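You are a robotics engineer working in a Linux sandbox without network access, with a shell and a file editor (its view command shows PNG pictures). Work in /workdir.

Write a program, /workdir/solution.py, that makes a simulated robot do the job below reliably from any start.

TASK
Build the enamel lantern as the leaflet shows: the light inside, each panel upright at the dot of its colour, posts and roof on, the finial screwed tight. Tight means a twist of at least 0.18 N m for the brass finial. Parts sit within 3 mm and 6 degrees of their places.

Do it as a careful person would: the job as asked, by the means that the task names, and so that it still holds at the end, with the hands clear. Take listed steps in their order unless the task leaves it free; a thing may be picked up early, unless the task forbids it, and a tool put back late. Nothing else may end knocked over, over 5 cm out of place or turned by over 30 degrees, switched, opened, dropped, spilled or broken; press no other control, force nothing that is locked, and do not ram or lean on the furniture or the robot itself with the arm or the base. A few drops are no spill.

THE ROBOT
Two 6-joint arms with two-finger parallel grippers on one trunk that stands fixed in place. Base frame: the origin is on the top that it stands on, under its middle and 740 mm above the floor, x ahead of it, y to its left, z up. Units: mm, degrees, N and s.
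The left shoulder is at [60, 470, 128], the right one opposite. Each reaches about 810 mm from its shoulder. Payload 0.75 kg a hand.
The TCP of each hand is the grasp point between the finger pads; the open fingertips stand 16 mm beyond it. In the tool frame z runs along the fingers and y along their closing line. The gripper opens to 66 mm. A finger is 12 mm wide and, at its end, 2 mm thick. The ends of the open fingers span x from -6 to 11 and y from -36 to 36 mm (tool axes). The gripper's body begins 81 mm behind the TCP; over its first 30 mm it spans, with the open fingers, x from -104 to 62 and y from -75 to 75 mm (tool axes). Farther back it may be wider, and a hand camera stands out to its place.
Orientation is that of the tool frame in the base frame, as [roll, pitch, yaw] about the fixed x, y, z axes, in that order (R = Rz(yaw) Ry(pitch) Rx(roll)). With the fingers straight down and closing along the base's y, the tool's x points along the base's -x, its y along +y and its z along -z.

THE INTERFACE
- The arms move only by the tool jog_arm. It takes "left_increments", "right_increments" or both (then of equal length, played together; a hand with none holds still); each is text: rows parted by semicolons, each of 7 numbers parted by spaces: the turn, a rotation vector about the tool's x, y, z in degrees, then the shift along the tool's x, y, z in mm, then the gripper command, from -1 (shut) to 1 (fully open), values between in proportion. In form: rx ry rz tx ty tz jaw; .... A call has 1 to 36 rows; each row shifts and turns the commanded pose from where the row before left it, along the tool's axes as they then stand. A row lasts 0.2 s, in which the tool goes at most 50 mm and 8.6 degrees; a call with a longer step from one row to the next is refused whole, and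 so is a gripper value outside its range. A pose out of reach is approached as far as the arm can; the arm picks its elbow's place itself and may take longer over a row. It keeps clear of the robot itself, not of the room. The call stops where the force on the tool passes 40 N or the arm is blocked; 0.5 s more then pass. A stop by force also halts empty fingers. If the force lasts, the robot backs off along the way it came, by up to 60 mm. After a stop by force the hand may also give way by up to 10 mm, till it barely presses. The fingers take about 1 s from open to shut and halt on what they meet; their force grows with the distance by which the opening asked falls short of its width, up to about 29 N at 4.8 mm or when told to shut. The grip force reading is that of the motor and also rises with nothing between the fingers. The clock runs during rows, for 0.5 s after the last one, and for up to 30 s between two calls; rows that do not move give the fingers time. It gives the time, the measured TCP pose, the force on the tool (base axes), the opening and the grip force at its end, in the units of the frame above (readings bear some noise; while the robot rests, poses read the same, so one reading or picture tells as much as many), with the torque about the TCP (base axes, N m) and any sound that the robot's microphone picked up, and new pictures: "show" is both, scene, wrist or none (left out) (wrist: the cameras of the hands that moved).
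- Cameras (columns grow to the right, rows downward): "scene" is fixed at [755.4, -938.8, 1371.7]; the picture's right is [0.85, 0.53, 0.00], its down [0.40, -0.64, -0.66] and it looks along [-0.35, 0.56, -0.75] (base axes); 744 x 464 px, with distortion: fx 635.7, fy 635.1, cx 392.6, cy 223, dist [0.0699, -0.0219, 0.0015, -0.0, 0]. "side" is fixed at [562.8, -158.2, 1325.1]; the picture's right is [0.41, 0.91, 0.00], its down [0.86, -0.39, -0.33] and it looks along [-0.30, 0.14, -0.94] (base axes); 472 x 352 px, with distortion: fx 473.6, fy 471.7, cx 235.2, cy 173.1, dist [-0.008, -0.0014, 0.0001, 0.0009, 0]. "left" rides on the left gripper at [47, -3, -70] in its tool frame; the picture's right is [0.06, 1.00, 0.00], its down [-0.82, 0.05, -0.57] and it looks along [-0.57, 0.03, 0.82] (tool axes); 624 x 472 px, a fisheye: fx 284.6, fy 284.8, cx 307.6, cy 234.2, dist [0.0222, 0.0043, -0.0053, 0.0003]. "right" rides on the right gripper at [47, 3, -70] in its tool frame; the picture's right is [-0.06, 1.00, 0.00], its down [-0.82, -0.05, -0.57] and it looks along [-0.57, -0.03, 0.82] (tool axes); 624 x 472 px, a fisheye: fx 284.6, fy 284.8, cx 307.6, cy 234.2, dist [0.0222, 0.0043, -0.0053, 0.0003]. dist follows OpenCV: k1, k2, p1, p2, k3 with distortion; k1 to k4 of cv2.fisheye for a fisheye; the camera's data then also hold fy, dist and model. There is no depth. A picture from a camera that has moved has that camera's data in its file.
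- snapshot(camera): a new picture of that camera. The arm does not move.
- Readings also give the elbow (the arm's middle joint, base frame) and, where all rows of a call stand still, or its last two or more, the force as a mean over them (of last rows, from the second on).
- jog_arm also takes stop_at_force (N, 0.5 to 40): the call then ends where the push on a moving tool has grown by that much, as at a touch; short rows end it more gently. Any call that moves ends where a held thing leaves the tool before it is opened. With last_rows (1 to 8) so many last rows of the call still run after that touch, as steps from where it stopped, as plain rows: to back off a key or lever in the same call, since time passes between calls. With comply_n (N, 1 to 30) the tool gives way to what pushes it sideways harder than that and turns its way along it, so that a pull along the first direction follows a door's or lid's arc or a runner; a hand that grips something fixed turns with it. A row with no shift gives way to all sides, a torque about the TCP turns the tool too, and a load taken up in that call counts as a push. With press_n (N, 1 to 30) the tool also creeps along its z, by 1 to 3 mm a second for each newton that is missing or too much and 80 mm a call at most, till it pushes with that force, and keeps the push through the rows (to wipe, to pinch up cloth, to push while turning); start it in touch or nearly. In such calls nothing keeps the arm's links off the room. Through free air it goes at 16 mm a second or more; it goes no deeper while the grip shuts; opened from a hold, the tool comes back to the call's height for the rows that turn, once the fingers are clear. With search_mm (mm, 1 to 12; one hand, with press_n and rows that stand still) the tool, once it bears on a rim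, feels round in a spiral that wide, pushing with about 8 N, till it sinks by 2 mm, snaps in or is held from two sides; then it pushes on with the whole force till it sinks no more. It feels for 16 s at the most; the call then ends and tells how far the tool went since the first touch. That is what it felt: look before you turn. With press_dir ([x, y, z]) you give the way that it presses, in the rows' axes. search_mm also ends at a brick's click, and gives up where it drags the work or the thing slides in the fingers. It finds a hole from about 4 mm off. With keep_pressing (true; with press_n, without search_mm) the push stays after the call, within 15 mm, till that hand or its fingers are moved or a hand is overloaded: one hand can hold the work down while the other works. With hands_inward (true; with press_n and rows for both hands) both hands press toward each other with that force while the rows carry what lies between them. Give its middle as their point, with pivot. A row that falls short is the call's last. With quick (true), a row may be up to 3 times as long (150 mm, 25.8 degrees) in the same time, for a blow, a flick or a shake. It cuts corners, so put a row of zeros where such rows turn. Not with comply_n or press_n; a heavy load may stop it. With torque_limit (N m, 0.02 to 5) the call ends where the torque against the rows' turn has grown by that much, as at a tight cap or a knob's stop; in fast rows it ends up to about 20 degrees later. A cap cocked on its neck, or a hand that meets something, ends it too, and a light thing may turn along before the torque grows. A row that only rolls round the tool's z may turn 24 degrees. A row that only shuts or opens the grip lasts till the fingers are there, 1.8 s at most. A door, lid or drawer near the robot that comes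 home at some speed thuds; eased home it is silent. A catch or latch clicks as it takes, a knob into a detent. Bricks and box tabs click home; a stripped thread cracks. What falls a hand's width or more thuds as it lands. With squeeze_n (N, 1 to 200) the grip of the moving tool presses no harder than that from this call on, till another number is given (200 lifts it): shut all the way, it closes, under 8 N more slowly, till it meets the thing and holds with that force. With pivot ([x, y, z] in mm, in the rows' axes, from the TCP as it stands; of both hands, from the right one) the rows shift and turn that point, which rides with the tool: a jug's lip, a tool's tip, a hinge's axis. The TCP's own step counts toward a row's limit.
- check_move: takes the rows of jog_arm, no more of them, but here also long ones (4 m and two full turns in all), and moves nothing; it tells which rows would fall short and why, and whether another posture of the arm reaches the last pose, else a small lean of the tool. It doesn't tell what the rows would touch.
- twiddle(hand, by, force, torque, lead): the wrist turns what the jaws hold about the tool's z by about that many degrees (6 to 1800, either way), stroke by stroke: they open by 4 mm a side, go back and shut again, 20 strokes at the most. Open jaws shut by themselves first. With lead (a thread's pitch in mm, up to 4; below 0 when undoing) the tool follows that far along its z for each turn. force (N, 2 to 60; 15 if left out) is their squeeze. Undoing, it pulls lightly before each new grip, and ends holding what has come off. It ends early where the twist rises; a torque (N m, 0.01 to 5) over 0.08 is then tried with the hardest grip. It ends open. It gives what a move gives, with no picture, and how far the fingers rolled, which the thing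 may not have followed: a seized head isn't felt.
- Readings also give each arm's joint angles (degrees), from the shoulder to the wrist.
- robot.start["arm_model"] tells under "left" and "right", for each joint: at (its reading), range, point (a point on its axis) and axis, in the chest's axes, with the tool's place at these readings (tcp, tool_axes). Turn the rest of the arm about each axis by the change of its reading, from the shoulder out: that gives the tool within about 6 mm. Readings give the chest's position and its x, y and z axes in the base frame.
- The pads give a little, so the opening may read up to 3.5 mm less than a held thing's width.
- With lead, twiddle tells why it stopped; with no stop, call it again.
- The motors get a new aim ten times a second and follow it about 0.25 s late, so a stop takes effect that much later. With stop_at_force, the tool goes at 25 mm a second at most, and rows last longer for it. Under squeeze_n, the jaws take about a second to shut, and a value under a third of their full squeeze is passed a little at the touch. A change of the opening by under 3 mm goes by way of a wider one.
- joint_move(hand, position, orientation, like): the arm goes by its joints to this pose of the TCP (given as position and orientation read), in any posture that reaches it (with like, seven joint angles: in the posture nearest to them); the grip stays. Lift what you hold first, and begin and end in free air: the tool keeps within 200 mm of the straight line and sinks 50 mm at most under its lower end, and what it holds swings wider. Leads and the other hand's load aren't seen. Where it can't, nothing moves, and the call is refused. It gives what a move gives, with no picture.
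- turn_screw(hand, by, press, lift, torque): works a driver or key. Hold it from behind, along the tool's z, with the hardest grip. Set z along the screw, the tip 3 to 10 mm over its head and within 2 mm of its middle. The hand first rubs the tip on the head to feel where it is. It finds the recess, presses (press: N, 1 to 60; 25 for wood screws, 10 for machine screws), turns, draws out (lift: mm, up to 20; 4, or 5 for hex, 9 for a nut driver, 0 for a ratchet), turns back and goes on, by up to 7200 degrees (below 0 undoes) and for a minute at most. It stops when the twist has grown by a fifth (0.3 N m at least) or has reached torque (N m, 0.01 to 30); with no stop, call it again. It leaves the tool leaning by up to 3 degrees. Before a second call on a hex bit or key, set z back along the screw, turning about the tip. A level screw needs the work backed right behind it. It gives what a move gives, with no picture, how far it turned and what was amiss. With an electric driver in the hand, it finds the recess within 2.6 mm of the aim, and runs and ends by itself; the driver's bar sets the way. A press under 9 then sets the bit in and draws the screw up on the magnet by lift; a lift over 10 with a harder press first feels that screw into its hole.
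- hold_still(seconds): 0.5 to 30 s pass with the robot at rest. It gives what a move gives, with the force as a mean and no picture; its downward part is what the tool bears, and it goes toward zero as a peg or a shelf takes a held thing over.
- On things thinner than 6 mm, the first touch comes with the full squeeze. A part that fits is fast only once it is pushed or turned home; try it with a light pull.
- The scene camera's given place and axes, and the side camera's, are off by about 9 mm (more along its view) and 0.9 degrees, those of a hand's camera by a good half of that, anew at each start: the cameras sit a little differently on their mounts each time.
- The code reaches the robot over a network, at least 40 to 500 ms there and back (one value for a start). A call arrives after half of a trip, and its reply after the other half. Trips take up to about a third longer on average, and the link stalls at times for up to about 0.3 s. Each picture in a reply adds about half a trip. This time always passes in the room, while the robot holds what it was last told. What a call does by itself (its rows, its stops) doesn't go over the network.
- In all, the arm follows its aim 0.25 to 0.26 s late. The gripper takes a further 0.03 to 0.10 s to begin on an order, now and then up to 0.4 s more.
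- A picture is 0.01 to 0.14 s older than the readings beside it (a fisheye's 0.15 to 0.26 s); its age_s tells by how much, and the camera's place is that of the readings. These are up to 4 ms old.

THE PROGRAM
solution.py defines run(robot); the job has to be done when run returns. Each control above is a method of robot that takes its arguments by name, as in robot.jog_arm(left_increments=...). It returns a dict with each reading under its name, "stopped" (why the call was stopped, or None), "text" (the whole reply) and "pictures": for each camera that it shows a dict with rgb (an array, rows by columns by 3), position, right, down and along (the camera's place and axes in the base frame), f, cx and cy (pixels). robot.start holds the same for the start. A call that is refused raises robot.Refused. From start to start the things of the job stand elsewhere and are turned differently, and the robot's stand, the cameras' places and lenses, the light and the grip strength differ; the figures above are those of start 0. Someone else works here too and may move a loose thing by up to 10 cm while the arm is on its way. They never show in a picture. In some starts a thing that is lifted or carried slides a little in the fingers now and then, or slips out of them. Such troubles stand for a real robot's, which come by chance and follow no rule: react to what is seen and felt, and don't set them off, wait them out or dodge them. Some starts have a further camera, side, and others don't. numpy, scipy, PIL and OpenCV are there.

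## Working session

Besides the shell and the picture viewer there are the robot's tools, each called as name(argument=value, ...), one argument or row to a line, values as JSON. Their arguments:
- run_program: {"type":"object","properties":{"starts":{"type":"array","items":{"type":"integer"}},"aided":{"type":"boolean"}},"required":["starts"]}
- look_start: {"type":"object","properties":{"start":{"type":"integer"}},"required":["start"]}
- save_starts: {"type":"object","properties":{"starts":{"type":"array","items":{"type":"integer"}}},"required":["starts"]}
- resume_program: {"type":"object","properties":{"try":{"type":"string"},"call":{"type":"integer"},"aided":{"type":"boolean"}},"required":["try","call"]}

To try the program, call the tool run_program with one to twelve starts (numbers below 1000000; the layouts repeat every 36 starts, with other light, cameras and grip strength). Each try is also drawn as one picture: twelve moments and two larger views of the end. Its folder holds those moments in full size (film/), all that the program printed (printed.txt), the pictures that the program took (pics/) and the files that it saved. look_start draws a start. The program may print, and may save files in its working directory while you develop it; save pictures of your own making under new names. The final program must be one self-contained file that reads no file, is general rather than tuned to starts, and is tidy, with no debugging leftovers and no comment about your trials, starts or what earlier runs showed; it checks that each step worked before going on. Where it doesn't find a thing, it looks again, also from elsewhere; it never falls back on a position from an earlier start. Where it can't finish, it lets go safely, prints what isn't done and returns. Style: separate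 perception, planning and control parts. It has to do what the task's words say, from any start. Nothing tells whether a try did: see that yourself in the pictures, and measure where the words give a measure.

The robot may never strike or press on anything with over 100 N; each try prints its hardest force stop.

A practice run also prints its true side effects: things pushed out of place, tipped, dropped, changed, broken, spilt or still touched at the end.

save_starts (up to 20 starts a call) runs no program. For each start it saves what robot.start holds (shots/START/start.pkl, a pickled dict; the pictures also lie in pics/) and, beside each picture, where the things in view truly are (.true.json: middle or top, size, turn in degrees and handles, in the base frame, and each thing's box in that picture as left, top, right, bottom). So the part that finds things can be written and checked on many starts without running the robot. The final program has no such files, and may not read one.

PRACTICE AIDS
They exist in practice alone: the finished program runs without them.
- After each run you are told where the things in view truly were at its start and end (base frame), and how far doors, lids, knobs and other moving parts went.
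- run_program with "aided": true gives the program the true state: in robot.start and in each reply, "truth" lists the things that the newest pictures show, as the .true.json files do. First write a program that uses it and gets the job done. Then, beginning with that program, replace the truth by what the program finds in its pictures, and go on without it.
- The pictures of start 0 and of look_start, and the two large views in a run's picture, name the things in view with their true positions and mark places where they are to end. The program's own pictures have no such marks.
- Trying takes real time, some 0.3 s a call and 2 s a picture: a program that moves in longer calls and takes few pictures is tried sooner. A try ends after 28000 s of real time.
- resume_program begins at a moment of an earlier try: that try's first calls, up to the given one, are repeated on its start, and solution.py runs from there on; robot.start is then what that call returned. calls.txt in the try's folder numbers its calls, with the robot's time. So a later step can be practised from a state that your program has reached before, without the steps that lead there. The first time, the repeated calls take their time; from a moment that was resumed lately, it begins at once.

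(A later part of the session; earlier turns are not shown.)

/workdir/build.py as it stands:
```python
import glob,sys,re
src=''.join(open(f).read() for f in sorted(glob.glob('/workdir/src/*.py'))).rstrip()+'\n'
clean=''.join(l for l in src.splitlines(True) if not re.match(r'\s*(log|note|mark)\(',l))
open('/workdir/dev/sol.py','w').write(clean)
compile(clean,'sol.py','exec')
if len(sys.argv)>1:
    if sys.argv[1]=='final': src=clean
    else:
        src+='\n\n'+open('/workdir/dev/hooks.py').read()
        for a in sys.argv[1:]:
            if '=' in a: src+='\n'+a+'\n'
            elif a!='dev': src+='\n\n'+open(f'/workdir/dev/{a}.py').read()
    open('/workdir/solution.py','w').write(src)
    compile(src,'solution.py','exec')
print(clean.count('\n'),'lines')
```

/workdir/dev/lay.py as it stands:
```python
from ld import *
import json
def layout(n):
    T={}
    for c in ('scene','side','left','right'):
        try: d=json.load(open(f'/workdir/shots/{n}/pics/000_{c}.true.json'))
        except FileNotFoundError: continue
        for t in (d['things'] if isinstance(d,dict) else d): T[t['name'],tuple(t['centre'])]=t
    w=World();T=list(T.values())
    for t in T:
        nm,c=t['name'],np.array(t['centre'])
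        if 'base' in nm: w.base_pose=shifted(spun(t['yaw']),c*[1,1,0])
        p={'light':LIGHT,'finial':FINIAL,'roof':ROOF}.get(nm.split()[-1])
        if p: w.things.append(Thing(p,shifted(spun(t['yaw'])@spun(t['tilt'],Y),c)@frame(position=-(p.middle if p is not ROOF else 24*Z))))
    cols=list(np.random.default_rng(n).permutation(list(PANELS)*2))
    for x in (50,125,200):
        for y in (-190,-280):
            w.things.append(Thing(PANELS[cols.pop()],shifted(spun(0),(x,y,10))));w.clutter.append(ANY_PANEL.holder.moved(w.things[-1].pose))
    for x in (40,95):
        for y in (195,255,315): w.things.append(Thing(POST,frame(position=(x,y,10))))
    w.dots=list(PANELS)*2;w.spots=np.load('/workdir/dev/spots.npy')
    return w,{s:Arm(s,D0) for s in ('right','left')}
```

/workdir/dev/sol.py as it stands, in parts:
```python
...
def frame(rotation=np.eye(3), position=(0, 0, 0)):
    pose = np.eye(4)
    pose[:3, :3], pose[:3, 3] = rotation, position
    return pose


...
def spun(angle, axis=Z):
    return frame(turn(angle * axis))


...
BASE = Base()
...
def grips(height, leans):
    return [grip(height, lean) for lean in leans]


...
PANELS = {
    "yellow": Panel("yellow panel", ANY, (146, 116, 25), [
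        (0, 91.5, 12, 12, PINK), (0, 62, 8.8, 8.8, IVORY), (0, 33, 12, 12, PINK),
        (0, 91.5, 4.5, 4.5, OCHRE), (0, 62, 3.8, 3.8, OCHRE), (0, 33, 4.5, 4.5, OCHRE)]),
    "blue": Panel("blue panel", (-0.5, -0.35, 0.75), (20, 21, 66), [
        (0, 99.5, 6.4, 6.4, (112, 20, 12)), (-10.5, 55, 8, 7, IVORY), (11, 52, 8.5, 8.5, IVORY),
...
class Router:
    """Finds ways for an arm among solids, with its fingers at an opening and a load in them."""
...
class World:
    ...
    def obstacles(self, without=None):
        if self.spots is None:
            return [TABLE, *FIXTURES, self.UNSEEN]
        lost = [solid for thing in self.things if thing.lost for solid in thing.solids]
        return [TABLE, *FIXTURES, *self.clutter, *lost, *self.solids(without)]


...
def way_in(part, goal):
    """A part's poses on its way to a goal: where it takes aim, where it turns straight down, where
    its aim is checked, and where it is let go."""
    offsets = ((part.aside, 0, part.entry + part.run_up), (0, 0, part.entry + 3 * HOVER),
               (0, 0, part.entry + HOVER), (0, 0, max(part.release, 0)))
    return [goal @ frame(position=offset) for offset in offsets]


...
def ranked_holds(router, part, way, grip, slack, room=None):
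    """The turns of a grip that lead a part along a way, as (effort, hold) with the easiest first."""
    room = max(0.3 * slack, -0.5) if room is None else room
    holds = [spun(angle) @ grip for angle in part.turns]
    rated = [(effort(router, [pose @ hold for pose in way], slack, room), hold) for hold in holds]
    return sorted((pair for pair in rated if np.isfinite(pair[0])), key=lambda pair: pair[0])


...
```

View /workdir/pics/m.png

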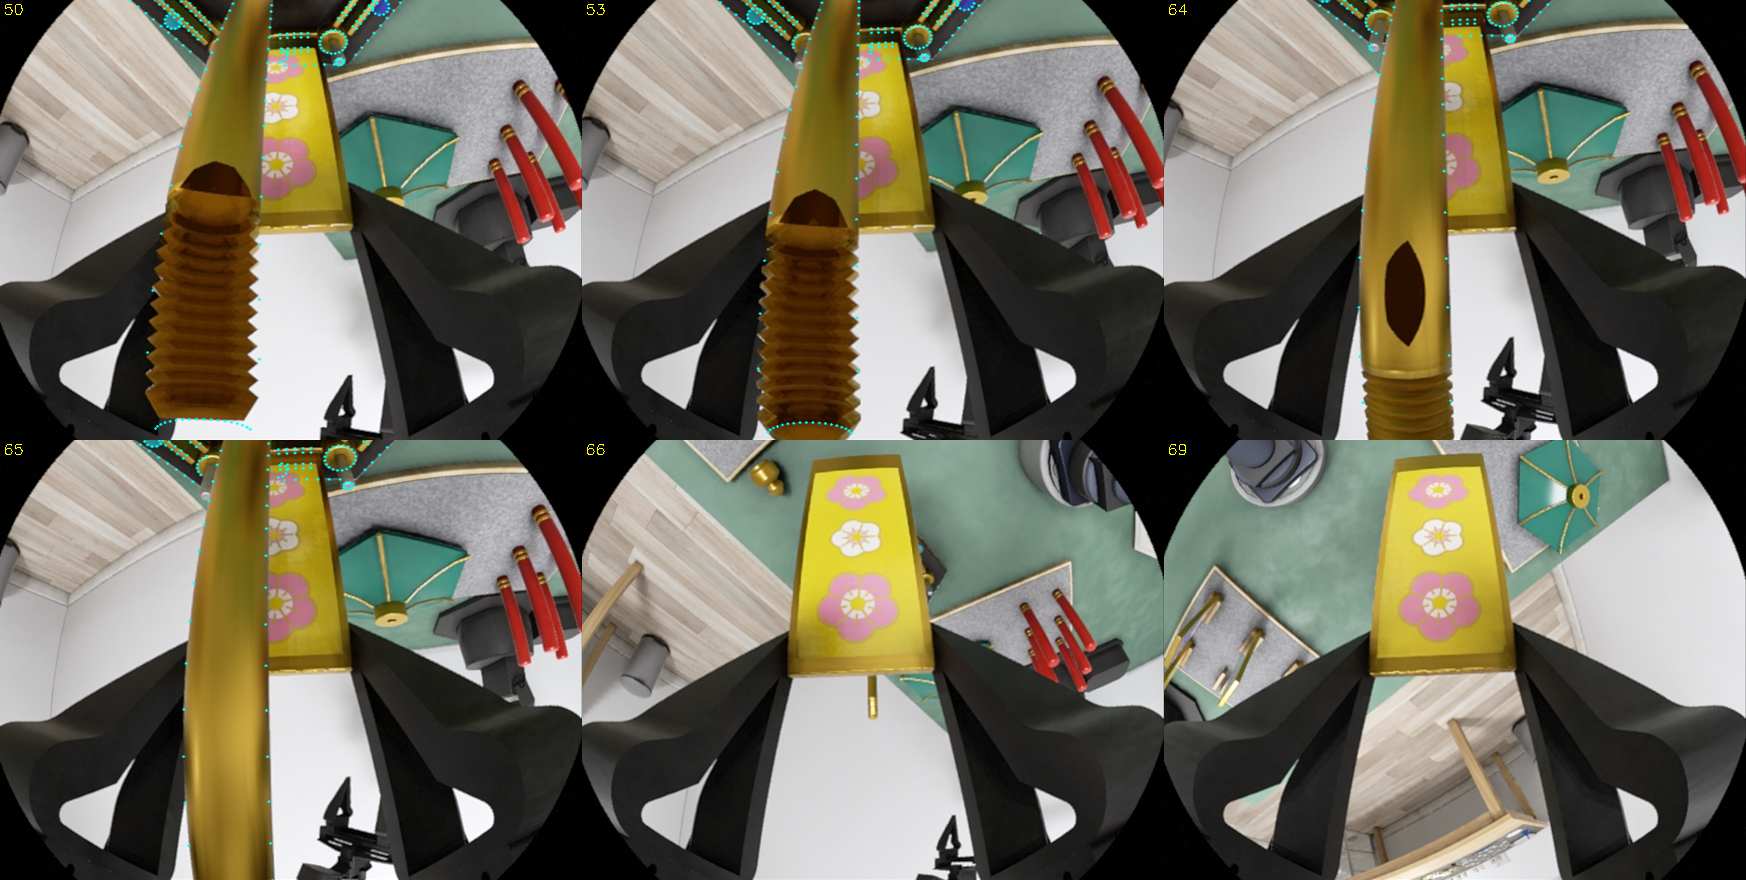

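```bash
cd /workdir; cat src/50_planning.py
```

```text
# ----------------------------------------------------------------------------------------------
# Planning
# ----------------------------------------------------------------------------------------------

ROW_SHIFT, ROW_TURN = 42.0, 11.0  # the most that the tool goes in one row
TRANSIT_MARGIN = 16.0


def gaps(balls, solids):
    """Each ball's distance from the nearest solid, up to 50 mm."""
    least = np.full(len(balls), 50.0)
    low, high = balls[:, :3].min(0) - 90, balls[:, :3].max(0) + 90
    for solid in solids:
        middle = solid.pose[:3, 3]
        if norm(np.clip(middle, low, high) - middle) < norm(solid.half):
            least = np.minimum(least, solid.distance(balls[:, :3]) - balls[:, 3])
    return least


def carry_balls(pose, balls):
    return np.c_[carry(pose, balls[:, :3]), balls[:, 3]]


def link_balls(arm, joints):
    corner, elbow, wrist, _ = arm.links(joints + arm.offsets)
    across = 28 * unit(np.cross(Z, wrist - arm.shoulder))
    return np.vstack([*((*(at + side), 32) for at in (corner, elbow) for side in (across, -across)),
                      ball_row((*elbow, 42), (*wrist, 36), 7)])


def straight(arm, start, pose, count):
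    """Readings at so many even steps of the tool's straight way to a pose; None if out of range."""
    first = arm.pose(start)
    swing = twist(inv(first) @ pose)[:3]
    path = [arm.joints(frame(first[:3, :3] @ turn(swing * part), first[:3, 3] * (1 - part) + pose[:3, 3] * part),
                       spare=-4) for part in np.linspace(0, 1, count + 1)[1:]]
    return None if any(joints is None for joints in path) else [start, *path]


def rows_needed(arm, a, b):
    poses = [arm.drawn_pose(joints) for joints in np.linspace(a, b, 4)]
    steps = np.array([twist(inv(p) @ q) for p, q in zip(poses, poses[1:])])
    return 3 * max(norm(steps[:, :3], axis=1).max() / ROW_TURN, norm(steps[:, 3:], axis=1).max() / ROW_SHIFT)


class Router:
    """Finds ways for an arm among solids, with its fingers at an opening and a load in them."""

    def __init__(self, arm, solids, opening, load=np.zeros((0, 4))):
        self.arm, self.solids = arm, solids
        self.balls = np.vstack([finger_balls(opening), BODY_BALLS, load])

    def clearance(self, *postures):
        balls = [b for joints in postures for b in (carry_balls(self.arm.pose(joints), self.balls),
                                                    link_balls(self.arm, joints))]
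        return gaps(np.vstack(balls), self.solids).min()

    def column(self, joints):
        """The readings on the way up from here, as far as that is free.  It veers where that gains room."""
        column, room = [joints], self.clearance(joints)
        least = min(room - 2.5, TRANSIT_MARGIN)
        for _ in range(24):
            options, pose = [], self.arm.pose(column[-1])
            for veer in (0 * X, *5 * heading(np.arange(0, 360, 90))):
                above = self.arm.stretched_joints(shifted(pose, 12 * Z + veer), spare=-4)
                if above is not None and abs(above - column[-1]).max() < 15:
                    options.append((self.clearance(above) - 0.2 * norm(veer), above))
                    if options[0][0] > min(room + 1.5, TRANSIT_MARGIN + 4):
                        break
            room, above = max(options, key=lambda option: option[0], default=(-np.inf, None))
            if room < least:
                break
            column.append(above)
        return column

    def is_free(self, a, b, margin):
        count = int(3.5 * rows_needed(self.arm, a, b)) + 2
        postures = np.linspace(a, b, count)
        return all(self.clearance(*postures[k::4]) > margin for k in range(min(4, count)))

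    def route(self, start, goal, margins=(TRANSIT_MARGIN, TRANSIT_MARGIN / 2)):
        """The legs of a short free way, each a list of readings; None if there is none."""
        columns = None
        for margin in margins:
            if self.is_free(start, goal, margin):
                return [[start, goal]]
            columns = columns or (self.column(start), self.column(goal))
            legs = self.detour(*columns, margin)
            if legs:
                return legs
        return None

    def any_route(self, start, goal):
        """The same, by way of the arm's rest if there is no shorter one, or else with little room."""
        legs = self.route(start, goal)
        if legs is None:
            there, back = (self.route(a, b) or self.route(a, b, [TRANSIT_MARGIN / 4])
                           for a, b in ((start, self.arm.rest), (self.arm.rest, goal)))
            legs = there + back if there and back else None
        return legs

    def detour(self, up, down, margin):
        """Up one column, across by way of at most two further points, and down the other."""
        def exits(column):
            free = [k for k, joints in enumerate(column) if self.clearance(joints) > margin + 1]
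            return sorted({*free[:1], *free[1::3], *free[-1:]})

        rises, falls = exits(up), exits(down)
        if not rises or not falls:
            return None
        nodes = [up[k] for k in rises] + [down[k] for k in falls] + self.waypoints(up[0], down[0], margin)
        size, first = len(nodes), len(rises)
        places = np.array([self.arm.drawn_pose(joints)[:3, 3] for joints in nodes])
        cost = 3 + np.hypot(norm(places[:, None] - places, axis=2) / ROW_SHIFT,
                            norm(np.array(nodes)[:, None] - nodes, axis=2) / ROW_TURN / 2)
        enter, leave = np.full(size, np.inf), np.full(size, np.inf)
        enter[:first], leave[first:first + len(falls)] = 0.3 * np.array(rises), 0.3 * np.array(falls)
        tested = set()
        while len(tested) < 400:
            totals, steps = enter, []
            for _ in range(3):
                options = totals[:, None] + np.where(np.eye(size), 0, cost)
                steps.append(options.argmin(0))
                totals = options.min(0)
            if np.isinf((totals + leave).min()):
                break
            way = [int((totals + leave).argmin())]
            for step in reversed(steps):
                way.insert(0, int(step[way[0]]))
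            hops = [(a, b) for a, b in zip(way, way[1:]) if a != b]
            for a, b in set(hops) - tested:
                tested.add((a, b))
                if not self.is_free(nodes[a], nodes[b], margin):
                    cost[a, b] = np.inf
            if all(np.isfinite(cost[hop]) for hop in hops):
                legs = [up[:rises[way[0]] + 1], *([nodes[a], nodes[b]] for a, b in hops),
                        down[falls[way[-1] - first]::-1]]
                return [leg for leg in legs if len(leg) > 1]
        return None

    def waypoints(self, start, goal, margin):
        points = []
        for part, up, angle in itertools.product((0.3, 0.7), (0, 70, 150), (None, 0, 90, 180, 270)):
            offset = up * Z + (0 if angle is None else 100 * heading(angle))
            joints = self.arm.joints(shifted(self.arm.pose(start + part * (goal - start)), offset))
            if joints is not None and self.clearance(joints) > margin + 4:
                points.append(joints)
        return points


def look_pose(arm, target, rotation, distance, above=12):
    """The tool's pose that shows the target so many degrees above the picture's middle."""
    ray = rotation @ arm.mount[:3, :3] @ turn(above * X) @ Z
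    return frame(rotation, target - distance * ray - rotation @ arm.mount[:3, 3])


def look_options(router, target, distance, leans=(-15, 5, 25), rolls=(-20, 0, 20)):
    """Readings at which the camera sees the target from that far."""
    options = []
    for yaw, lean, roll in itertools.product(range(-180, 180, 30), leans, rolls):
        joints = router.arm.joints(look_pose(router.arm, target, tool_rotation(yaw, lean, roll), distance), 4)
        if joints is not None and abs(joints[5]) < 125 and router.clearance(joints) > TRANSIT_MARGIN + 4:
            options.append(joints)
    return options


def spread_out(options, features, count):
    """So many options whose features lie far apart, the first option among them."""
    features = np.array(features)
    chosen = [0]
    while len(chosen) < min(count, len(options)):
        chosen.append(int(norm(features[:, None] - features[chosen], axis=2).min(1).argmax()))
    return [options[k] for k in chosen]


def viewpoints(router, start, target, distance, count, **angles):
    """Up to so many readings that show the target from different sides, one of them near the start."""
    options = sorted(look_options(router, target, distance, **angles), key=lambda joints: abs(joints - start).max())
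    eyes = [(router.arm.pose(joints) @ router.arm.mount)[:3, 3] for joints in options]
    return spread_out(options, eyes, count) if options else []


def tour(start, postures):
    """The postures in the order that takes the least turning."""
    return min(itertools.permutations(postures),
               key=lambda order: abs(np.diff([start, *order], axis=0)).max(1).sum())


RUN_UP, HOVER = 30.0, 4.0  # how far above a part or its seat the hand takes aim, and checks its aim


@dataclass(eq=False)
class Thing:
    """One of the kit's parts and what is known of it."""
    part: Part
    pose: np.ndarray
    seat: np.ndarray = None  # its pose in the base's frame, once it is fitted
    home: np.ndarray = None  # where it was taken from the table
    lost: bool = False  # whether it has to be sought before its pose can be trusted

    def __str__(self):
        return self.part.name

    @property
    def solids(self):
        return [solid.moved(self.pose) for solid in self.part.solids]

    @property
    def middle(self):
        return carry(self.pose, self.part.middle)


class World:
    """What is known of the table."""
    UNSEEN = Solid.box((-100, -420, -400), (400, 420, 195))  # where things may stand before they are found

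    def __init__(self):
        self.base_pose, self.dots = None, None
        self.things, self.clutter = [], []
        self.spots = None  # where a thing can be set down; known once the table has been surveyed

    def set_base(self, pose):
        self.base_pose = pose
        for thing in self.fitted():
            thing.pose = pose @ thing.seat

    def set_seat(self, thing, pose):
        thing.pose, thing.seat = pose, inv(self.base_pose) @ pose

    def fitted(self, kind=Part):
        return [thing for thing in self.things if thing.seat is not None and isinstance(thing.part, kind)]

    def riders(self):
        return [(thing.part, thing.seat) for thing in self.fitted()]

    @property
    def roof(self):
        """The roof once it is on, else None."""
        return next(iter(self.fitted(Roof)), None)

    def loose(self, part):
        return [thing for thing in self.things if thing.seat is None and thing.part is part]

    def is_open(self, part, seat):
        return not any(thing.part is part and norm(thing.seat[:2, 3] - seat[:2, 3]) < 20 for thing in self.fitted())

    def thing_solids(self, without=None):
        return [solid for thing in self.things if thing is not without and not thing.lost for solid in thing.solids]

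    def solids(self, without=None):
        return [solid.moved(self.base_pose) for solid in BASE.solids] + self.thing_solids(without)

    def obstacles(self, without=None):
        if self.spots is None:
            return [TABLE, *FIXTURES, self.UNSEEN]
        lost = [solid for thing in self.things if thing.lost for solid in thing.solids]
        return [TABLE, *FIXTURES, *self.clutter, *lost, *self.solids(without)]


def leaflet_steps(world, arms):
    """The parts and their seats in the leaflet's order.  Round the base the places farthest from the
    arm come first, so that the hand need not reach over what is built."""
    def far_first(side, seat):
        far = max(range(6), key=lambda k: norm((world.base_pose @ seat(k))[:3, 3] - arms[side].shoulder))
        return (far + np.array([0, 1, -1, 2, -2, 3])) % 6

    return [(LIGHT, frame(position=BASE.PLATE * Z)),
            *((PANELS[world.dots[k]], BASE.slot(k)) for k in far_first("right", BASE.slot)),
            *((POST, BASE.pin(k)) for k in far_first("left", BASE.pin)),
            (ROOF, frame(position=ROOF.SEAT * Z)), (FINIAL, frame(position=FINIAL.THREAD_START * Z))]


def way_in(part, goal):
    """A part's poses on its way to a goal: where it takes aim, where it turns straight down, where
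    its aim is checked, and where it is let go."""
    offsets = ((part.aside, 0, part.entry + part.run_up), (0, 0, part.entry + 3 * HOVER),
               (0, 0, part.entry + HOVER), (0, 0, max(part.release, 0)))
    return [goal @ frame(position=offset) for offset in offsets]


def way_down(pose, height=RUN_UP):
    return [shifted(pose, height * Z), pose]


def effort(router, poses, slack, room):
    """How awkward it is to lead the tool through these poses; infinite where that cannot be done with
    so many degrees of slack at the joints and so much room round the hand."""
    corners = []
    for pose in poses:
        corners.append(router.arm.joints(pose, spare=slack))
        if corners[-1] is None:
            return np.inf
    steps = [joints for a, b, p, q in zip(corners, corners[1:], poses, poses[1:])
             for joints in np.linspace(a, b, 2 + int(norm(p[:3, 3] - q[:3, 3]) / 20))]
    gap = router.clearance(*steps)
    spare = np.minimum(corners - JOINT_LOW, JOINT_HIGH - corners).min(0)
    if gap <= room:
        return np.inf
    return 8 / (gap + 1) + ramp(spare, 18, 0).sum() + abs(corners[-1][5]) / 400


def ranked_holds(router, part, way, grip, slack, room=None):
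    """The turns of a grip that lead a part along a way, as (effort, hold) with the easiest first."""
    room = max(0.3 * slack, -0.5) if room is None else room
    holds = [spun(angle) @ grip for angle in part.turns]
    rated = [(effort(router, [pose @ hold for pose in way], slack, room), hold) for hold in holds]
    return sorted((pair for pair in rated if np.isfinite(pair[0])), key=lambda pair: pair[0])


def carrier(arm, world, thing, held):
    """The router for an arm that carries the thing at this pose in the tool frame."""
    return Router(arm, world.obstacles(thing), thing.part.width, carry_balls(held, thing.part.balls))


def plan_delivery(arm, world, thing, held, start, way, spin):
    """The spin, this one if it will do, with which a carried thing gets to a way and along it."""
    placer, router = Router(arm, world.obstacles(thing), thing.part.width + 4), carrier(arm, world, thing, held)
    for slack in (2, -2):
        holds = [hold for _, hold in ranked_holds(placer, thing.part, way, spin @ inv(held), slack)]
        holds.sort(key=lambda hold: not np.allclose(hold @ held, spin))
        for hold in holds[:4]:
            if router.any_route(start, arm.joints(way[0] @ hold, slack)):
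                return hold @ held
    return None


# hold: the tool's pose in the part's frame; spin: the part's turn about its axis on the way.
Transfer = namedtuple("Transfer", "side thing hold spin way")


def plan_transfer(arms, world, things, way, choices, slack):
    """The easiest transfer of one of these like things along a way, by one of these grips, with the
    first arm that can do it; None if none can."""
    part = things[0].part
    for arm in arms:
        options, places = [], {}
        for thing, (rank, choice) in itertools.product(things, enumerate(choices)):
            picker, placer = (Router(arm, world.obstacles(thing), part.width + gap) for gap in (part.gape, 4))
            picks = ranked_holds(picker, part, way_down(thing.pose), choice, slack)[:2]
            if picks and rank not in places:
                places[rank] = ranked_holds(placer, part, way, choice, slack)[:3]
            options += [(a + b + 0.25 * rank, thing, pick, place) for a, pick in picks for b, place in places[rank]]
        for _, thing, pick, place in sorted(options, key=lambda option: option[0])[:12]:
            start, goal = arm.joints(way_down(thing.pose)[0] @ pick), arm.joints(way[0] @ place)
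            if (carrier(arm, world, thing, inv(pick)).route(start, goal)
                    and Router(arm, world.obstacles(), part.opening).route(arm.rest, start)):
                return Transfer(arm.side, thing, pick, place @ inv(pick), way)
    return None


def free_spots(world, thing, stances):
    """Ways down to the spots where there is room for the thing in one of these stances, the nearest first."""
    obstacles = world.obstacles(thing)[1:]
    poses = [shifted(stance, spot) for spot in sorted(world.spots, key=lambda spot: norm(spot - thing.middle))
             for stance in stances]
    return (way_down(pose, RUN_UP + TRAY_TOP) for pose in poses
            if gaps(carry_balls(pose, thing.part.balls), obstacles).min() > 25)


def plan_staging(arms, world, thing, stances, onward, slack):
    """The transfer that sets a thing down in one of these stances, at a spot where it can easily be
    taken by one of the onward grips, each given as (arm, grip); None if there is none."""
    part = thing.part
    routers = {arm: Router(arm, world.obstacles(thing), part.opening) for arm in arms}
    choices = [choice for choice in part.table_grips if any(
        ranked_holds(router, part, way_down(thing.pose), choice, slack) for router in routers.values())]
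    for ease in (16, 8) if choices else ():
        downs = (down for down in free_spots(world, thing, stances) if any(
            len(ranked_holds(routers[arm], part, down, choice, ease, 1)) > len(part.turns) / 12 for arm, choice in onward))
        for down in itertools.islice(downs, 25):
            transfer = plan_transfer(arms, world, [thing], down, choices, slack)
            if transfer:
                return transfer
    return None


def plan_fetch(arms, world, things, way):
    """The next transfer that gets one of these like things toward a way: along it if that can be done,
    else to a spot where the thing is stood up, else to one where it lies the right way for that."""
    thing, part = things[0], things[0].part
    arms = sorted(arms, key=lambda arm: norm(arm.shoulder - thing.middle))
    for slack in (5, 2):
        fitting = [(arm, choice) for arm in arms for choice in part.grips
                   if ranked_holds(Router(arm, world.obstacles(thing), part.width + 4), part, way, choice, slack)]
        transfer = (plan_transfer(arms, world, things, way, part.grips, slack)
                    or plan_staging(arms, world, thing, [np.eye(4)], fitting, slack))
        if transfer:
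            return transfer
    transfer = plan_staging(arms, world, thing, part.lying, list(itertools.product(arms, part.raising_grips)), 2)
    if transfer is None:
        raise Trouble(f"the {thing} cannot be brought to its place from where it is")
    return transfer


def wrist_range(arm, pose):
    """The ends of the longest turn about its own axis that the hand can make at this place."""
    router, joints = Router(arm, FIXTURES, FULL_OPENING), arm.drawn_joints(pose)
    runs = itertools.groupby(range(-160, 161, 10),
                             lambda angle: router.clearance(np.r_[joints[:5], arm.sign * angle]) > 14)
    longest = max((list(run) for free, run in runs if free), key=len)
    return longest[0], longest[-1]


def plan_approach(arms, world, thing, way, choices, opening):
    """The side and the hold with which empty fingers most easily get along a way to a thing that stays
    where it is.  Each choice is (drawback, grip), and the first arm is preferred."""
    options = [(cost + drawback + 3 * rank, arm, hold) for rank, arm in enumerate(arms) for drawback, choice in choices
               for cost, hold in ranked_holds(Router(arm, world.obstacles(thing), opening), thing.part, way, choice, 2)]
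    for _, arm, hold in sorted(options, key=lambda option: option[0])[:30]:
        if Router(arm, world.obstacles(), opening).route(arm.rest, arm.joints(way[0] @ hold)):
            return arm.side, hold
    raise Trouble(f"the fingers do not get at the {thing}")
```

```bash
cd /workdir; cat dev/sm.py | head -40; cat dev/t52.py; for r in runs/03[16]_*; do python3 dev/sm.py $(basename $r) | grep -E "yell|blue|teal" | grep -oE " [LR][0-9]+ .*" | awk '{n=gsub(/ T[0-9]+/,"&"); printf "%s:%d ", $1, n}'; echo $r; done
```

```text
import sys,re,glob
def nums(s): return [float(x) for x in re.findall(r'-?\d+\.?\d*',s)]
for r in sys.argv[1:]:
  for d in sorted(glob.glob('/workdir/runs/'+r)):
    print('==',d.split('/')[-1]);cur='';shares=[]
    def flush():
        global cur,shares
        if cur: print(cur+(f' b{min(s for s,_ in shares):.2f}/{min(u for _,u in shares):.0f}' if shares else ''))
        cur='';shares=[]
    for l in open(d+'/log.txt'):
        m=re.match(r'\[(\d+) t(\d+) v(-?\d+)\] +(\S+) ?(.*)',l)
        if not m: continue
        c,t,v,k,rest=m.groups()
        if k=='MARK': flush()
        elif k=='pick': cur+=f'{c} v{v} {rest.split()[0][:4]} '+'/'.join(f'{x:.2f}'[1:] if 0<=x<1 else f'{x:.1f}' for x in nums(rest)[:2])
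        elif k=='insert': cur+=' '+[w for w in rest.split() if w in('left','right')][0][0].upper()+f'{nums(rest)[-1]:.0f}'
        elif k=='seen': n=nums(rest);cur+=f' ({n[0]:.1f},{n[1]:.1f})'
        elif k=='tried': cur+=f' T{nums(rest)[2]:.0f}'
        elif k=='home': cur+=f' H{nums(rest)[2]:.1f}'
        elif k=='RELEASED': cur+=' R'+'/'.join(f'{x:.2f}' for x in nums(rest)[:2])
        elif k=='wider': cur+=' w'
        elif k in('base','roof'): shares.append(nums(rest)[:2])
        elif k=='leans': cur+=f' [{c} v{v} leans '+' '.join(f'{float(b):.0f}' for a,b,s in re.findall(r'\((\d+), (-?[\d.]+), (-?[\d.]+)\)',rest))+']'
        elif k=='MISHAP': cur+=f' !!{c} v{v} {rest}';flush()
        elif k in('STOPPED','EXC','staging','END','twist'): cur+=f' <{k} {rest[:40].strip()}>'
    flush()
from lay import *
import sys
cv2.setNumThreads(1)
def park(a): return a.joints(frame(tool_rotation(60*a.sign),(300,-430*a.sign,260)))
for n in map(int,sys.argv[1:]):
    w,A=layout(n);out=[];t0=time.time();at={s:park(a) for s,a in A.items()}
    w.clutter+=[POST.holder.moved(t.pose) for t in w.loose(POST)]
    def go(s,r,q,tag):
        if q is None or not r.any_route(at[s],q): out.append(f'NOROUTE-{tag}')
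        if q is not None: at[s]=q
    def views(tag,s,*a,**k):
        r=Router(A[s],w.obstacles(),66);V=viewpoints(r,at[s],*a,**k)
        if len(V)<a[2]: out.append(f'FEW-{tag}-{s}')
        for q in V: go(s,r,q,tag)
        return V
    try:
      for part,seat in leaflet_steps(w,A):
        way=way_in(part,w.base_pose@seat)
        if part is ROOF or part is POST and not w.fitted(Post):
            for s in A: views('audit',s,carry(w.base_pose,85*Z),250,3,leans=(-35,-20),rolls=(-10,0,10))
            for p in w.fitted(Panel):
                plan_approach(list(A.values()),w,p,way_down(p.pose),Panel.STRADDLES,42)
        if part in (LIGHT,FINIAL):
            t=w.loose(part)[0];views('insp','right',t.middle,185,3,leans=(-25,0,20),rolls=(-25,0,25))
        if part is FINIAL:
            for s in A: views('sides',s,carry(w.base_pose,85*Z),250,3,leans=(-35,-20),rolls=(-10,0,10))
        for k in range(3):
            p=plan_fetch(A.values(),w,w.loose(part),way);a=A[p.side];t=p.thing
            out.append(part.name[:2]+p.side[0].upper()+str(round(angle_between(p.hold[:3,2],-Z)))+('' if p.way is way else '*'))
            go(p.side,Router(a,w.obstacles(),part.opening),a.joints(way_down(t.pose@p.hold)[0]),'pick')
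            t.pose=p.way[-1]@p.spin;at[p.side]=a.joints(shifted(t.pose@p.hold,part.run_up*Z),-3)
            if at[p.side] is None: out.append('NORISE');at[p.side]=a.joints(t.pose@p.hold)
            if p.way is way: w.set_seat(t,w.base_pose@seat@p.spin);break
      out.append(str(wrist_range(a,t.pose@p.hold)))
      for s in A: go(s,Router(A[s],w.obstacles(),46),park(A[s]),'park')
    except Trouble as e: out.append(f'TROUBLE {e}')
    print(n,round(time.time()-t0),' '.join(out),flush=True)
R1:1 R1:1 R8:1 R11:1 R8:1 R11:1 runs/031_start64
R1:1 R8:1 R0:1 R8:1 R8:1 R8:2 runs/031_start68
R1:1 R8:1 R8:1 R11:1 R8:1 R10:1 runs/031_start71
R15:1 R9:1 R1:1 R9:1 R8:1 R10:1 runs/031_start73
R21:1 R16:1 R10:1 R8:1 R8:1 R11:1 runs/031_start74
R11:1 R0:1 R0:1 R1:1 R8:1 R11:1 runs/031_start75
R0:1 R0:1 R8:1 R11:1 R8:1 R10:1 runs/031_start77
R6:1 R11:1 R8:1 R11:1 R8:1 R8:1 runs/031_start82
R11:1 R10:1 R1:1 R1:1 R9:1 R10:1 runs/031_start88
R11:1 R11:1 R1:1 R11:1 R8:1 R11:1 runs/031_start91
R1:1 R0:1 R8:1 R11:1 R8:1 R10:1 runs/031_start93
R15:0 R8:1 R1:1 R8:1 R8:1 R11:1 runs/031_start94
R8:1 R8:1 R11:1 R8:1 R8:1 R8:1 runs/036_start108
R8:3 R10:1 R8:1 R8:1 R8:1 R8:1 runs/036_start112
R11:1 R1:1 R11:1 R8:1 R8:1 R11:1 runs/036_start114
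R29:6 L0:1 R46:4 R45:5 R55:11 R56:3 runs/036_start115
R11:1 R1:1 R8:1 R11:1 R8:1 R11:1 runs/036_start116
R21:1 R16:1 runs/036_start117
R1:1 R1:3 R8:1 R1:1 R8:1 R11:1 runs/036_start119
runs/036_start120
R11:1 R0:1 R1:1 R8:1 R8:1 R10:1 runs/036_start121
R8:1 R11:1 R8:1 R8:1 R8:1 R8:1 runs/036_start122
R11:2 R0:3 R1:2 R8:1 R8:1 R11:1 runs/036_start123
R11:1 R0:1 R8:1 R10:1 R8:1 R11:1 runs/036_start125
```

```bash
cd /workdir; cat src/20_robot.py; sed -n 60,131p src/30_kit.py; cat dev/lay.py
```

```text
# ----------------------------------------------------------------------------------------------
# Model of the robot
# ----------------------------------------------------------------------------------------------

UPPER_ARM = np.array([60.0, 0.0, 300.0])
FOREARM = 300.0
WRIST_TO_TCP = 199.5
FULL_OPENING = 66.0
PAD = np.array([4.5, 0.0, 12.0])  # where the fingers bear on a thing, in the tool frame

# The part of the joints' ranges that is used: off their stops, the stretched arm and the straight wrist.
JOINT_LOW = np.array([-120, -80, 30, -115, 20, -168])
JOINT_HIGH = np.array([120, 66, 165, 115, 121, 168])

# One finger's corners in the tool frame; y counts outward from its pad.
FINGER = {"heel": (-23.28, 6.12, -45.05), "far tip": (-0.99, -0.13, 15.87),
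          "near tip": (10.1, -0.05, 15.98), "nail": (9.35, 3.6, 12.47), "back": (18.05, 22.96, -31.24),
          "window 1": (9.99, 6.93, -43.3), "window 2": (6.21, 5.23, -24.27),
          "window 3": (-2.96, 7.63, -55.55), "window 4": (8.02, 7.43, -55.57)}


def tool_rotation(yaw, lean=0.0, roll=0.0):
    """Fingers down, the camera looking toward the yaw; leaning tips the fingers back toward it."""
    return turn(yaw * Z) @ np.diag([-1.0, 1.0, -1.0]) @ turn(lean * Y) @ turn(roll * X)


class Arm:
    """An arm's kinematics, with the errors of its readings and of its camera's mount."""

    def __init__(self, side, start):
        self.side = side
        self.sign = 1 if side == "right" else -1
        self.shoulder = np.array([60.0, -470.0 * self.sign, 128.0])
        self.offsets = np.zeros(6)
        self.shift = np.zeros(3)
        self.rest = self.joints(frame(tool_rotation(60 * self.sign), (300, -430 * self.sign, 260)))
        picture = start["pictures"][side]
        axes = Rotation.from_matrix(np.c_[picture["right"], picture["down"], picture["along"]])
        self.mount = inv(self.read_pose(start)) @ frame(axes.as_matrix(), picture["position"])

    def read_pose(self, reply):
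        rotation = Rotation.from_euler("xyz", reply[self.side + "_orientation"], degrees=True)
        return frame(rotation.as_matrix(), reply[self.side + "_position"])

    def links(self, joints):
        """The upper arm's corner, the elbow, the wrist and the tool's pose, by the drawing."""
        upper = turn(self.sign * joints[0] * Z) @ turn(joints[1] * Y)
        lower = upper @ turn(joints[2] * Y)
        tool = (lower @ turn(self.sign * joints[3] * Z) @ turn(joints[4] * Y)
                @ turn(self.sign * joints[5] * Z))
        elbow = self.shoulder + upper @ UPPER_ARM
        wrist = elbow + FOREARM * lower[:, 2]
        return self.shoulder + UPPER_ARM[2] * upper[:, 2], elbow, wrist, frame(tool, wrist + WRIST_TO_TCP * tool[:, 2])

    def drawn_pose(self, joints):
        return self.links(joints)[-1]

    def drawn_joints(self, pose):
        """The inverse of drawn_pose; beyond reach the arm comes out stretched."""
        wrist = pose[:3, 3] - WRIST_TO_TCP * pose[:3, 2] - self.shoulder
        upper = norm(UPPER_ARM)
        kink = np.arctan2(UPPER_ARM[0], UPPER_ARM[2])
        bend = np.arccos(np.clip((wrist @ wrist - upper ** 2 - FOREARM ** 2) / (2 * upper * FOREARM), -1, 1))
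        rise = (np.arctan2(norm(wrist[:2]), wrist[2]) - kink
                - np.arctan2(FOREARM * np.sin(bend), upper + FOREARM * np.cos(bend)))
        swing, rise, bend = bearing(wrist), np.degrees(rise), np.degrees(bend + kink)
        rest = (turn(swing * Z) @ turn((rise + bend) * Y)).T @ pose[:3, :3]
        return np.array([self.sign * swing, rise, bend, self.sign * bearing(rest[:, 2]),
                         np.degrees(np.arccos(np.clip(rest[2, 2], -1, 1))),
                         self.sign * bearing((-rest[2, 0], rest[2, 1]))])

    def pose(self, joints):
        """Where the tool truly is at these readings."""
        return shifted(self.drawn_pose(joints + self.offsets), self.shift)

    def joints(self, pose, spare=0.0):
        """The readings at which the tool truly has this pose; None where that is out of range."""
        joints = self.drawn_joints(shifted(pose, -self.shift)) - self.offsets
        joints[5] = wrapped(joints[5])
        if np.all(joints >= JOINT_LOW + spare) and np.all(joints <= JOINT_HIGH - spare):
            return joints
        return None

    def stretched_joints(self, pose, spare):
        """The same, with the fingers tipped away from the shoulder as little as it takes to get there."""
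        axis = unit(np.cross(pose[:3, 3] - self.shoulder, Z))
        for angle in range(0, 31, 2):
            joints = self.joints(frame(turn(angle * axis) @ pose[:3, :3], pose[:3, 3]), spare)
            if joints is not None:
                return joints
        return None


def ball_row(a, b, count):
    """Balls (x, y, z, radius) evenly from a to b."""
    return np.linspace(a, b, count)


def finger_balls(opening):
    one = np.vstack([ball_row((0.2, 1.1, 14.8, 1.2), (-21, 10, -45, 4), 14),
                     ball_row((8.9, 1.1, 14.8, 1.2), (15, 10, -45, 4), 14),
                     ball_row((1, 2.5, 11, 1.5), (-14, 19, -32, 4), 8),
                     ball_row((8.2, 2.5, 11, 1.5), (14.5, 19, -32, 4), 8),
                     ball_row((-14, 20, -48, 14), (14, 20, -48, 14), 3),
                     ball_row((-14, 20, -68, 14), (14, 20, -68, 14), 3)]) + [0, opening / 2, 0, 0]
    return np.vstack([one, one * [1, -1, 1, 1]])


BODY_BALLS = np.vstack([
    *(ball_row((x, -66, -87, 10), (x, 66, -87, 10), 11) for x in (-8, 8)),  # the fingers' rail
    ball_row((51, 0, -82, 11), (20, 0, -86, 6), 4),  # the camera
    *(ball_row((-32, y, -95, 10), (-32, y, -125, 10), 3) for y in (-14, 14)),  # the motor
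    *(ball_row((-103, y, -103, 9), (-70, y, -121, 11), 4) for y in (-14, 0, 14)),  # the box on its bracket
    *(ball_row((-112, y, -115, 9), (-45, y, -128, 9), 5) for y in (-14, 14)),
    ball_row((-5, 0, -125, 34), (-5, 0, -WRIST_TO_TCP, 42), 4)]) + [0, 0, 0, 3]

TABLE = Solid.box((-440, -650, -100), (375, 650, 0))
FIXTURES = [Solid.cylinder(24, 0, 900), Solid.cylinder(52, 0, 95),  # the trunk and its foot
            *(Solid.cylinder(70, 0, 190, (60, y)) for y in (-470, 470)),  # the shoulders
            *(Solid.cylinder(112, 0, 22, (60, y)) for y in (-470, 470)),  # their feet
            Solid.box((-440, -230, 0), (-100, 230, 320)),  # the leaflet
            Solid.box((-500, 640, 0), (900, 700, 900)), Solid.box((-500, -900, 0), (-300, 700, 900))]  # walls


        self.corners = {name: np.add(at, opening / 2 * Y) for name, at in FINGER.items()}

    def edges(self, eye):
        one = Edges.join([Edges.line(self.corners[a], self.corners[b], outward, DARK, count)
                          for a, b, outward, count in (("heel", "far tip", -Y, 18),
                                                       ("far tip", "near tip", Z - Y, 5),
                                                       ("nail", "back", X + Y, 18),
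                                                       ("window 1", "window 2", -X, 6),
                                                       ("window 3", "window 4", Z, 6))])
        return Edges.join([one, one.turned(np.diag([1, -1, 1]))])

    def outlines(self):
        corners = [self.corners[name] for name in ("heel", "far tip", "near tip", "nail", "back")]
        inner = corners[1][1]
        corners += [(x, inner + y, z) for x, y, z in
                    ((27, 10, -42), (27, 34, -42), (22, 34, -70), (-20, 34, -75), (-26, 7, -75))]
        one = np.vstack([np.linspace(a, b, 8) for a, b in zip(corners, np.roll(corners, -1, 0))])
        return one, one * [1, -1, 1]


class Base:
    """The base, with its frame on the table and x toward a corner."""
    name = "base"
    PLATE, RAIL_TOP, PIN_TOP, ROD_TOP = 18.0, 29.0, 53.0, 187.0
    SLOT, DOT, PIN = 57.15, 71.74, 66.0
    SIDES = np.arange(30, 390, 60)
    CORNERS = np.arange(0, 360, 60)
    plate = Solid.cylinder(92, 0, 18)
    rod = Solid.cylinder(4, 0, ROD_TOP)

    def __init__(self, with_rod=True):
        self.with_rod, self.middle = with_rod, self.RAIL_TOP * Z
        side = [Edges.circle((self.DOT, 0, self.PLATE), 5.35, ANY, 12),
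                Edges.line((79.7, -40, self.PLATE), (79.7, 40, self.PLATE), X, ANY, 12)]
        side += [Edges.line((x, -20, self.RAIL_TOP), (x, 20, self.RAIL_TOP), way * X, BRIGHT, 10)
                 for x, way in ((50.77, -1), (53.56, 1), (60.74, -1), (63.56, 1))]
        corner = [Edges.circle((self.PIN, 0, self.RAIL_TOP), 8.04, BRIGHT, 20),
                  Edges.circle((self.PIN, 0, self.PIN_TOP), 2.15, BRIGHT, 8)]
        sector = Edges.join([Edges.join(side).turned(turn(30 * Z)), *corner])
        self.all_edges = Edges.join([sector.turned(turn(a * Z)) for a in self.CORNERS])
        self.pins = [Solid.cylinder(3.3, 0, self.PIN_TOP, at) for at in self.PIN * heading(self.CORNERS)]
        self.solids = [self.plate, Solid.cylinder(72, 0, self.RAIL_TOP), self.rod, *self.pins]
        self.marks = [("gleam", 1, self.hexagon((52.2, 62.1), self.RAIL_TOP)),
                      ("gleam", -1, self.hexagon((42, 57.15, 70), self.RAIL_TOP)),
                      ("brass", 0.3, self.hexagon((52.2, 62.1), self.RAIL_TOP)),
                      ("grey", 0.3, self.hexagon((30, 42, 75), self.PLATE))]

    def slot(self, index):
        return spun(self.SIDES[index]) @ frame(position=(self.SLOT, 0, self.PLATE))

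    def pin(self, index):
        return spun(self.CORNERS[index]) @ frame(position=(self.PIN, 0, self.RAIL_TOP))

    def dot(self, index):
        return carry(spun(self.SIDES[index]), rings((0, 2.5), (self.PLATE,), 4) + self.DOT * X)

    def hexagon(self, apothems, height):
        return np.array([turn(a * Z) @ (x, y, height) for a in self.SIDES for x in apothems
                         for y in np.linspace(-0.5 * x, 0.5 * x, 5)])

    def edges(self, eye):
        low = self.all_edges.seen_past([self.rod], eye)
        return Edges.join([low, self.rod_edges(eye)]) if self.with_rod else low

    def rod_edges(self, eye):
        across = unit(np.cross(Z, eye))
        cap = Edges.circle(self.ROD_TOP * Z, 3.1, ANY, 36)
        return Edges.join([cap.where(cap.outward @ eye < 0),
                           *(Edges.line(3.65 * side + 110 * Z, 3.65 * side + 184 * Z, side, GOLDEN, 18)
                             for side in (across, -across))])


from ld import *
import json
def layout(n):
    T={}
    for c in ('scene','side','left','right'):
        try: d=json.load(open(f'/workdir/shots/{n}/pics/000_{c}.true.json'))
        except FileNotFoundError: continue
        for t in (d['things'] if isinstance(d,dict) else d): T[t['name'],tuple(t['centre'])]=t
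    w=World();T=list(T.values())
    for t in T:
        nm,c=t['name'],np.array(t['centre'])
        if 'base' in nm: w.base_pose=shifted(spun(t['yaw']),c*[1,1,0])
        p={'light':LIGHT,'finial':FINIAL,'roof':ROOF}.get(nm.split()[-1])
        if p: w.things.append(Thing(p,shifted(spun(t['yaw'])@spun(t['tilt'],Y),c)@frame(position=-(p.middle if p is not ROOF else 24*Z))))
    cols=list(np.random.default_rng(n).permutation(list(PANELS)*2))
    for x in (50,125,200):
        for y in (-190,-280):
            w.things.append(Thing(PANELS[cols.pop()],shifted(spun(0),(x,y,10))));w.clutter.append(ANY_PANEL.holder.moved(w.things[-1].pose))
    for x in (40,95):
        for y in (195,255,315): w.things.append(Thing(POST,frame(position=(x,y,10))))
    w.dots=list(PANELS)*2;w.spots=np.load('/workdir/dev/spots.npy')
    return w,{s:Arm(s,D0) for s in ('right','left')}
```

```bash
cd /workdir; python3 build.py >/dev/null; cat > dev/t80.py <<'E'
from lay import *
w,A=layout(7)
P=[np.round(layout(n)[0].base_pose[:2,3]) for n in range(36)];print(np.min(P,0),np.max(P,0))
part=PANELS['teal']
G=grips(102,(0,8,-10))+grips(105,(15,-20,21,-30))
w.things=[]
for x in (130,180,230,265,300):
  row=[]
  for y in (-130,-90,-45,0,45,90,130):
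    w.base_pose=frame(position=(x,y,0));cnt={'R':0,'L':0,'-':0}
    for b in range(0,360,20):
        seat=spun(b)@frame(position=(BASE.SLOT,0,BASE.PLATE));way=way_in(part,w.base_pose@seat)
        w.base_pose=frame(position=(x,y,0))@spun(b-30)
        ok=lambda s:any(ranked_holds(Router(A[s],w.obstacles(),50),part,way,g,2) for g in G)
        cnt['R' if ok('right') else 'L' if ok('left') else '-']+=1
        w.base_pose=frame(position=(x,y,0))
    row.append('%2d/%2d/%2d'%tuple(cnt.values()))
  print(x,*row,sep='   ',flush=True)
E
cd dev; time python3 t80.py
```

```text
[155. -32.] [278.  29.]
130   18/ 0/ 0   18/ 0/ 0   18/ 0/ 0   18/ 0/ 0   18/ 0/ 0   15/ 3/ 0    6/12/ 0
180   18/ 0/ 0   18/ 0/ 0   18/ 0/ 0   18/ 0/ 0   18/ 0/ 0   14/ 4/ 0    6/12/ 0
230   18/ 0/ 0   18/ 0/ 0   18/ 0/ 0   18/ 0/ 0   18/ 0/ 0   11/ 7/ 0    6/12/ 0
265   18/ 0/ 0   18/ 0/ 0   18/ 0/ 0   18/ 0/ 0   16/ 2/ 0    8/10/ 0    6/12/ 0
300   18/ 0/ 0   18/ 0/ 0   18/ 0/ 0   18/ 0/ 0   15/ 3/ 0    6/12/ 0    5/13/ 0
real	0m4.511s
user	0m4.445s
sys	0m0.102s
```

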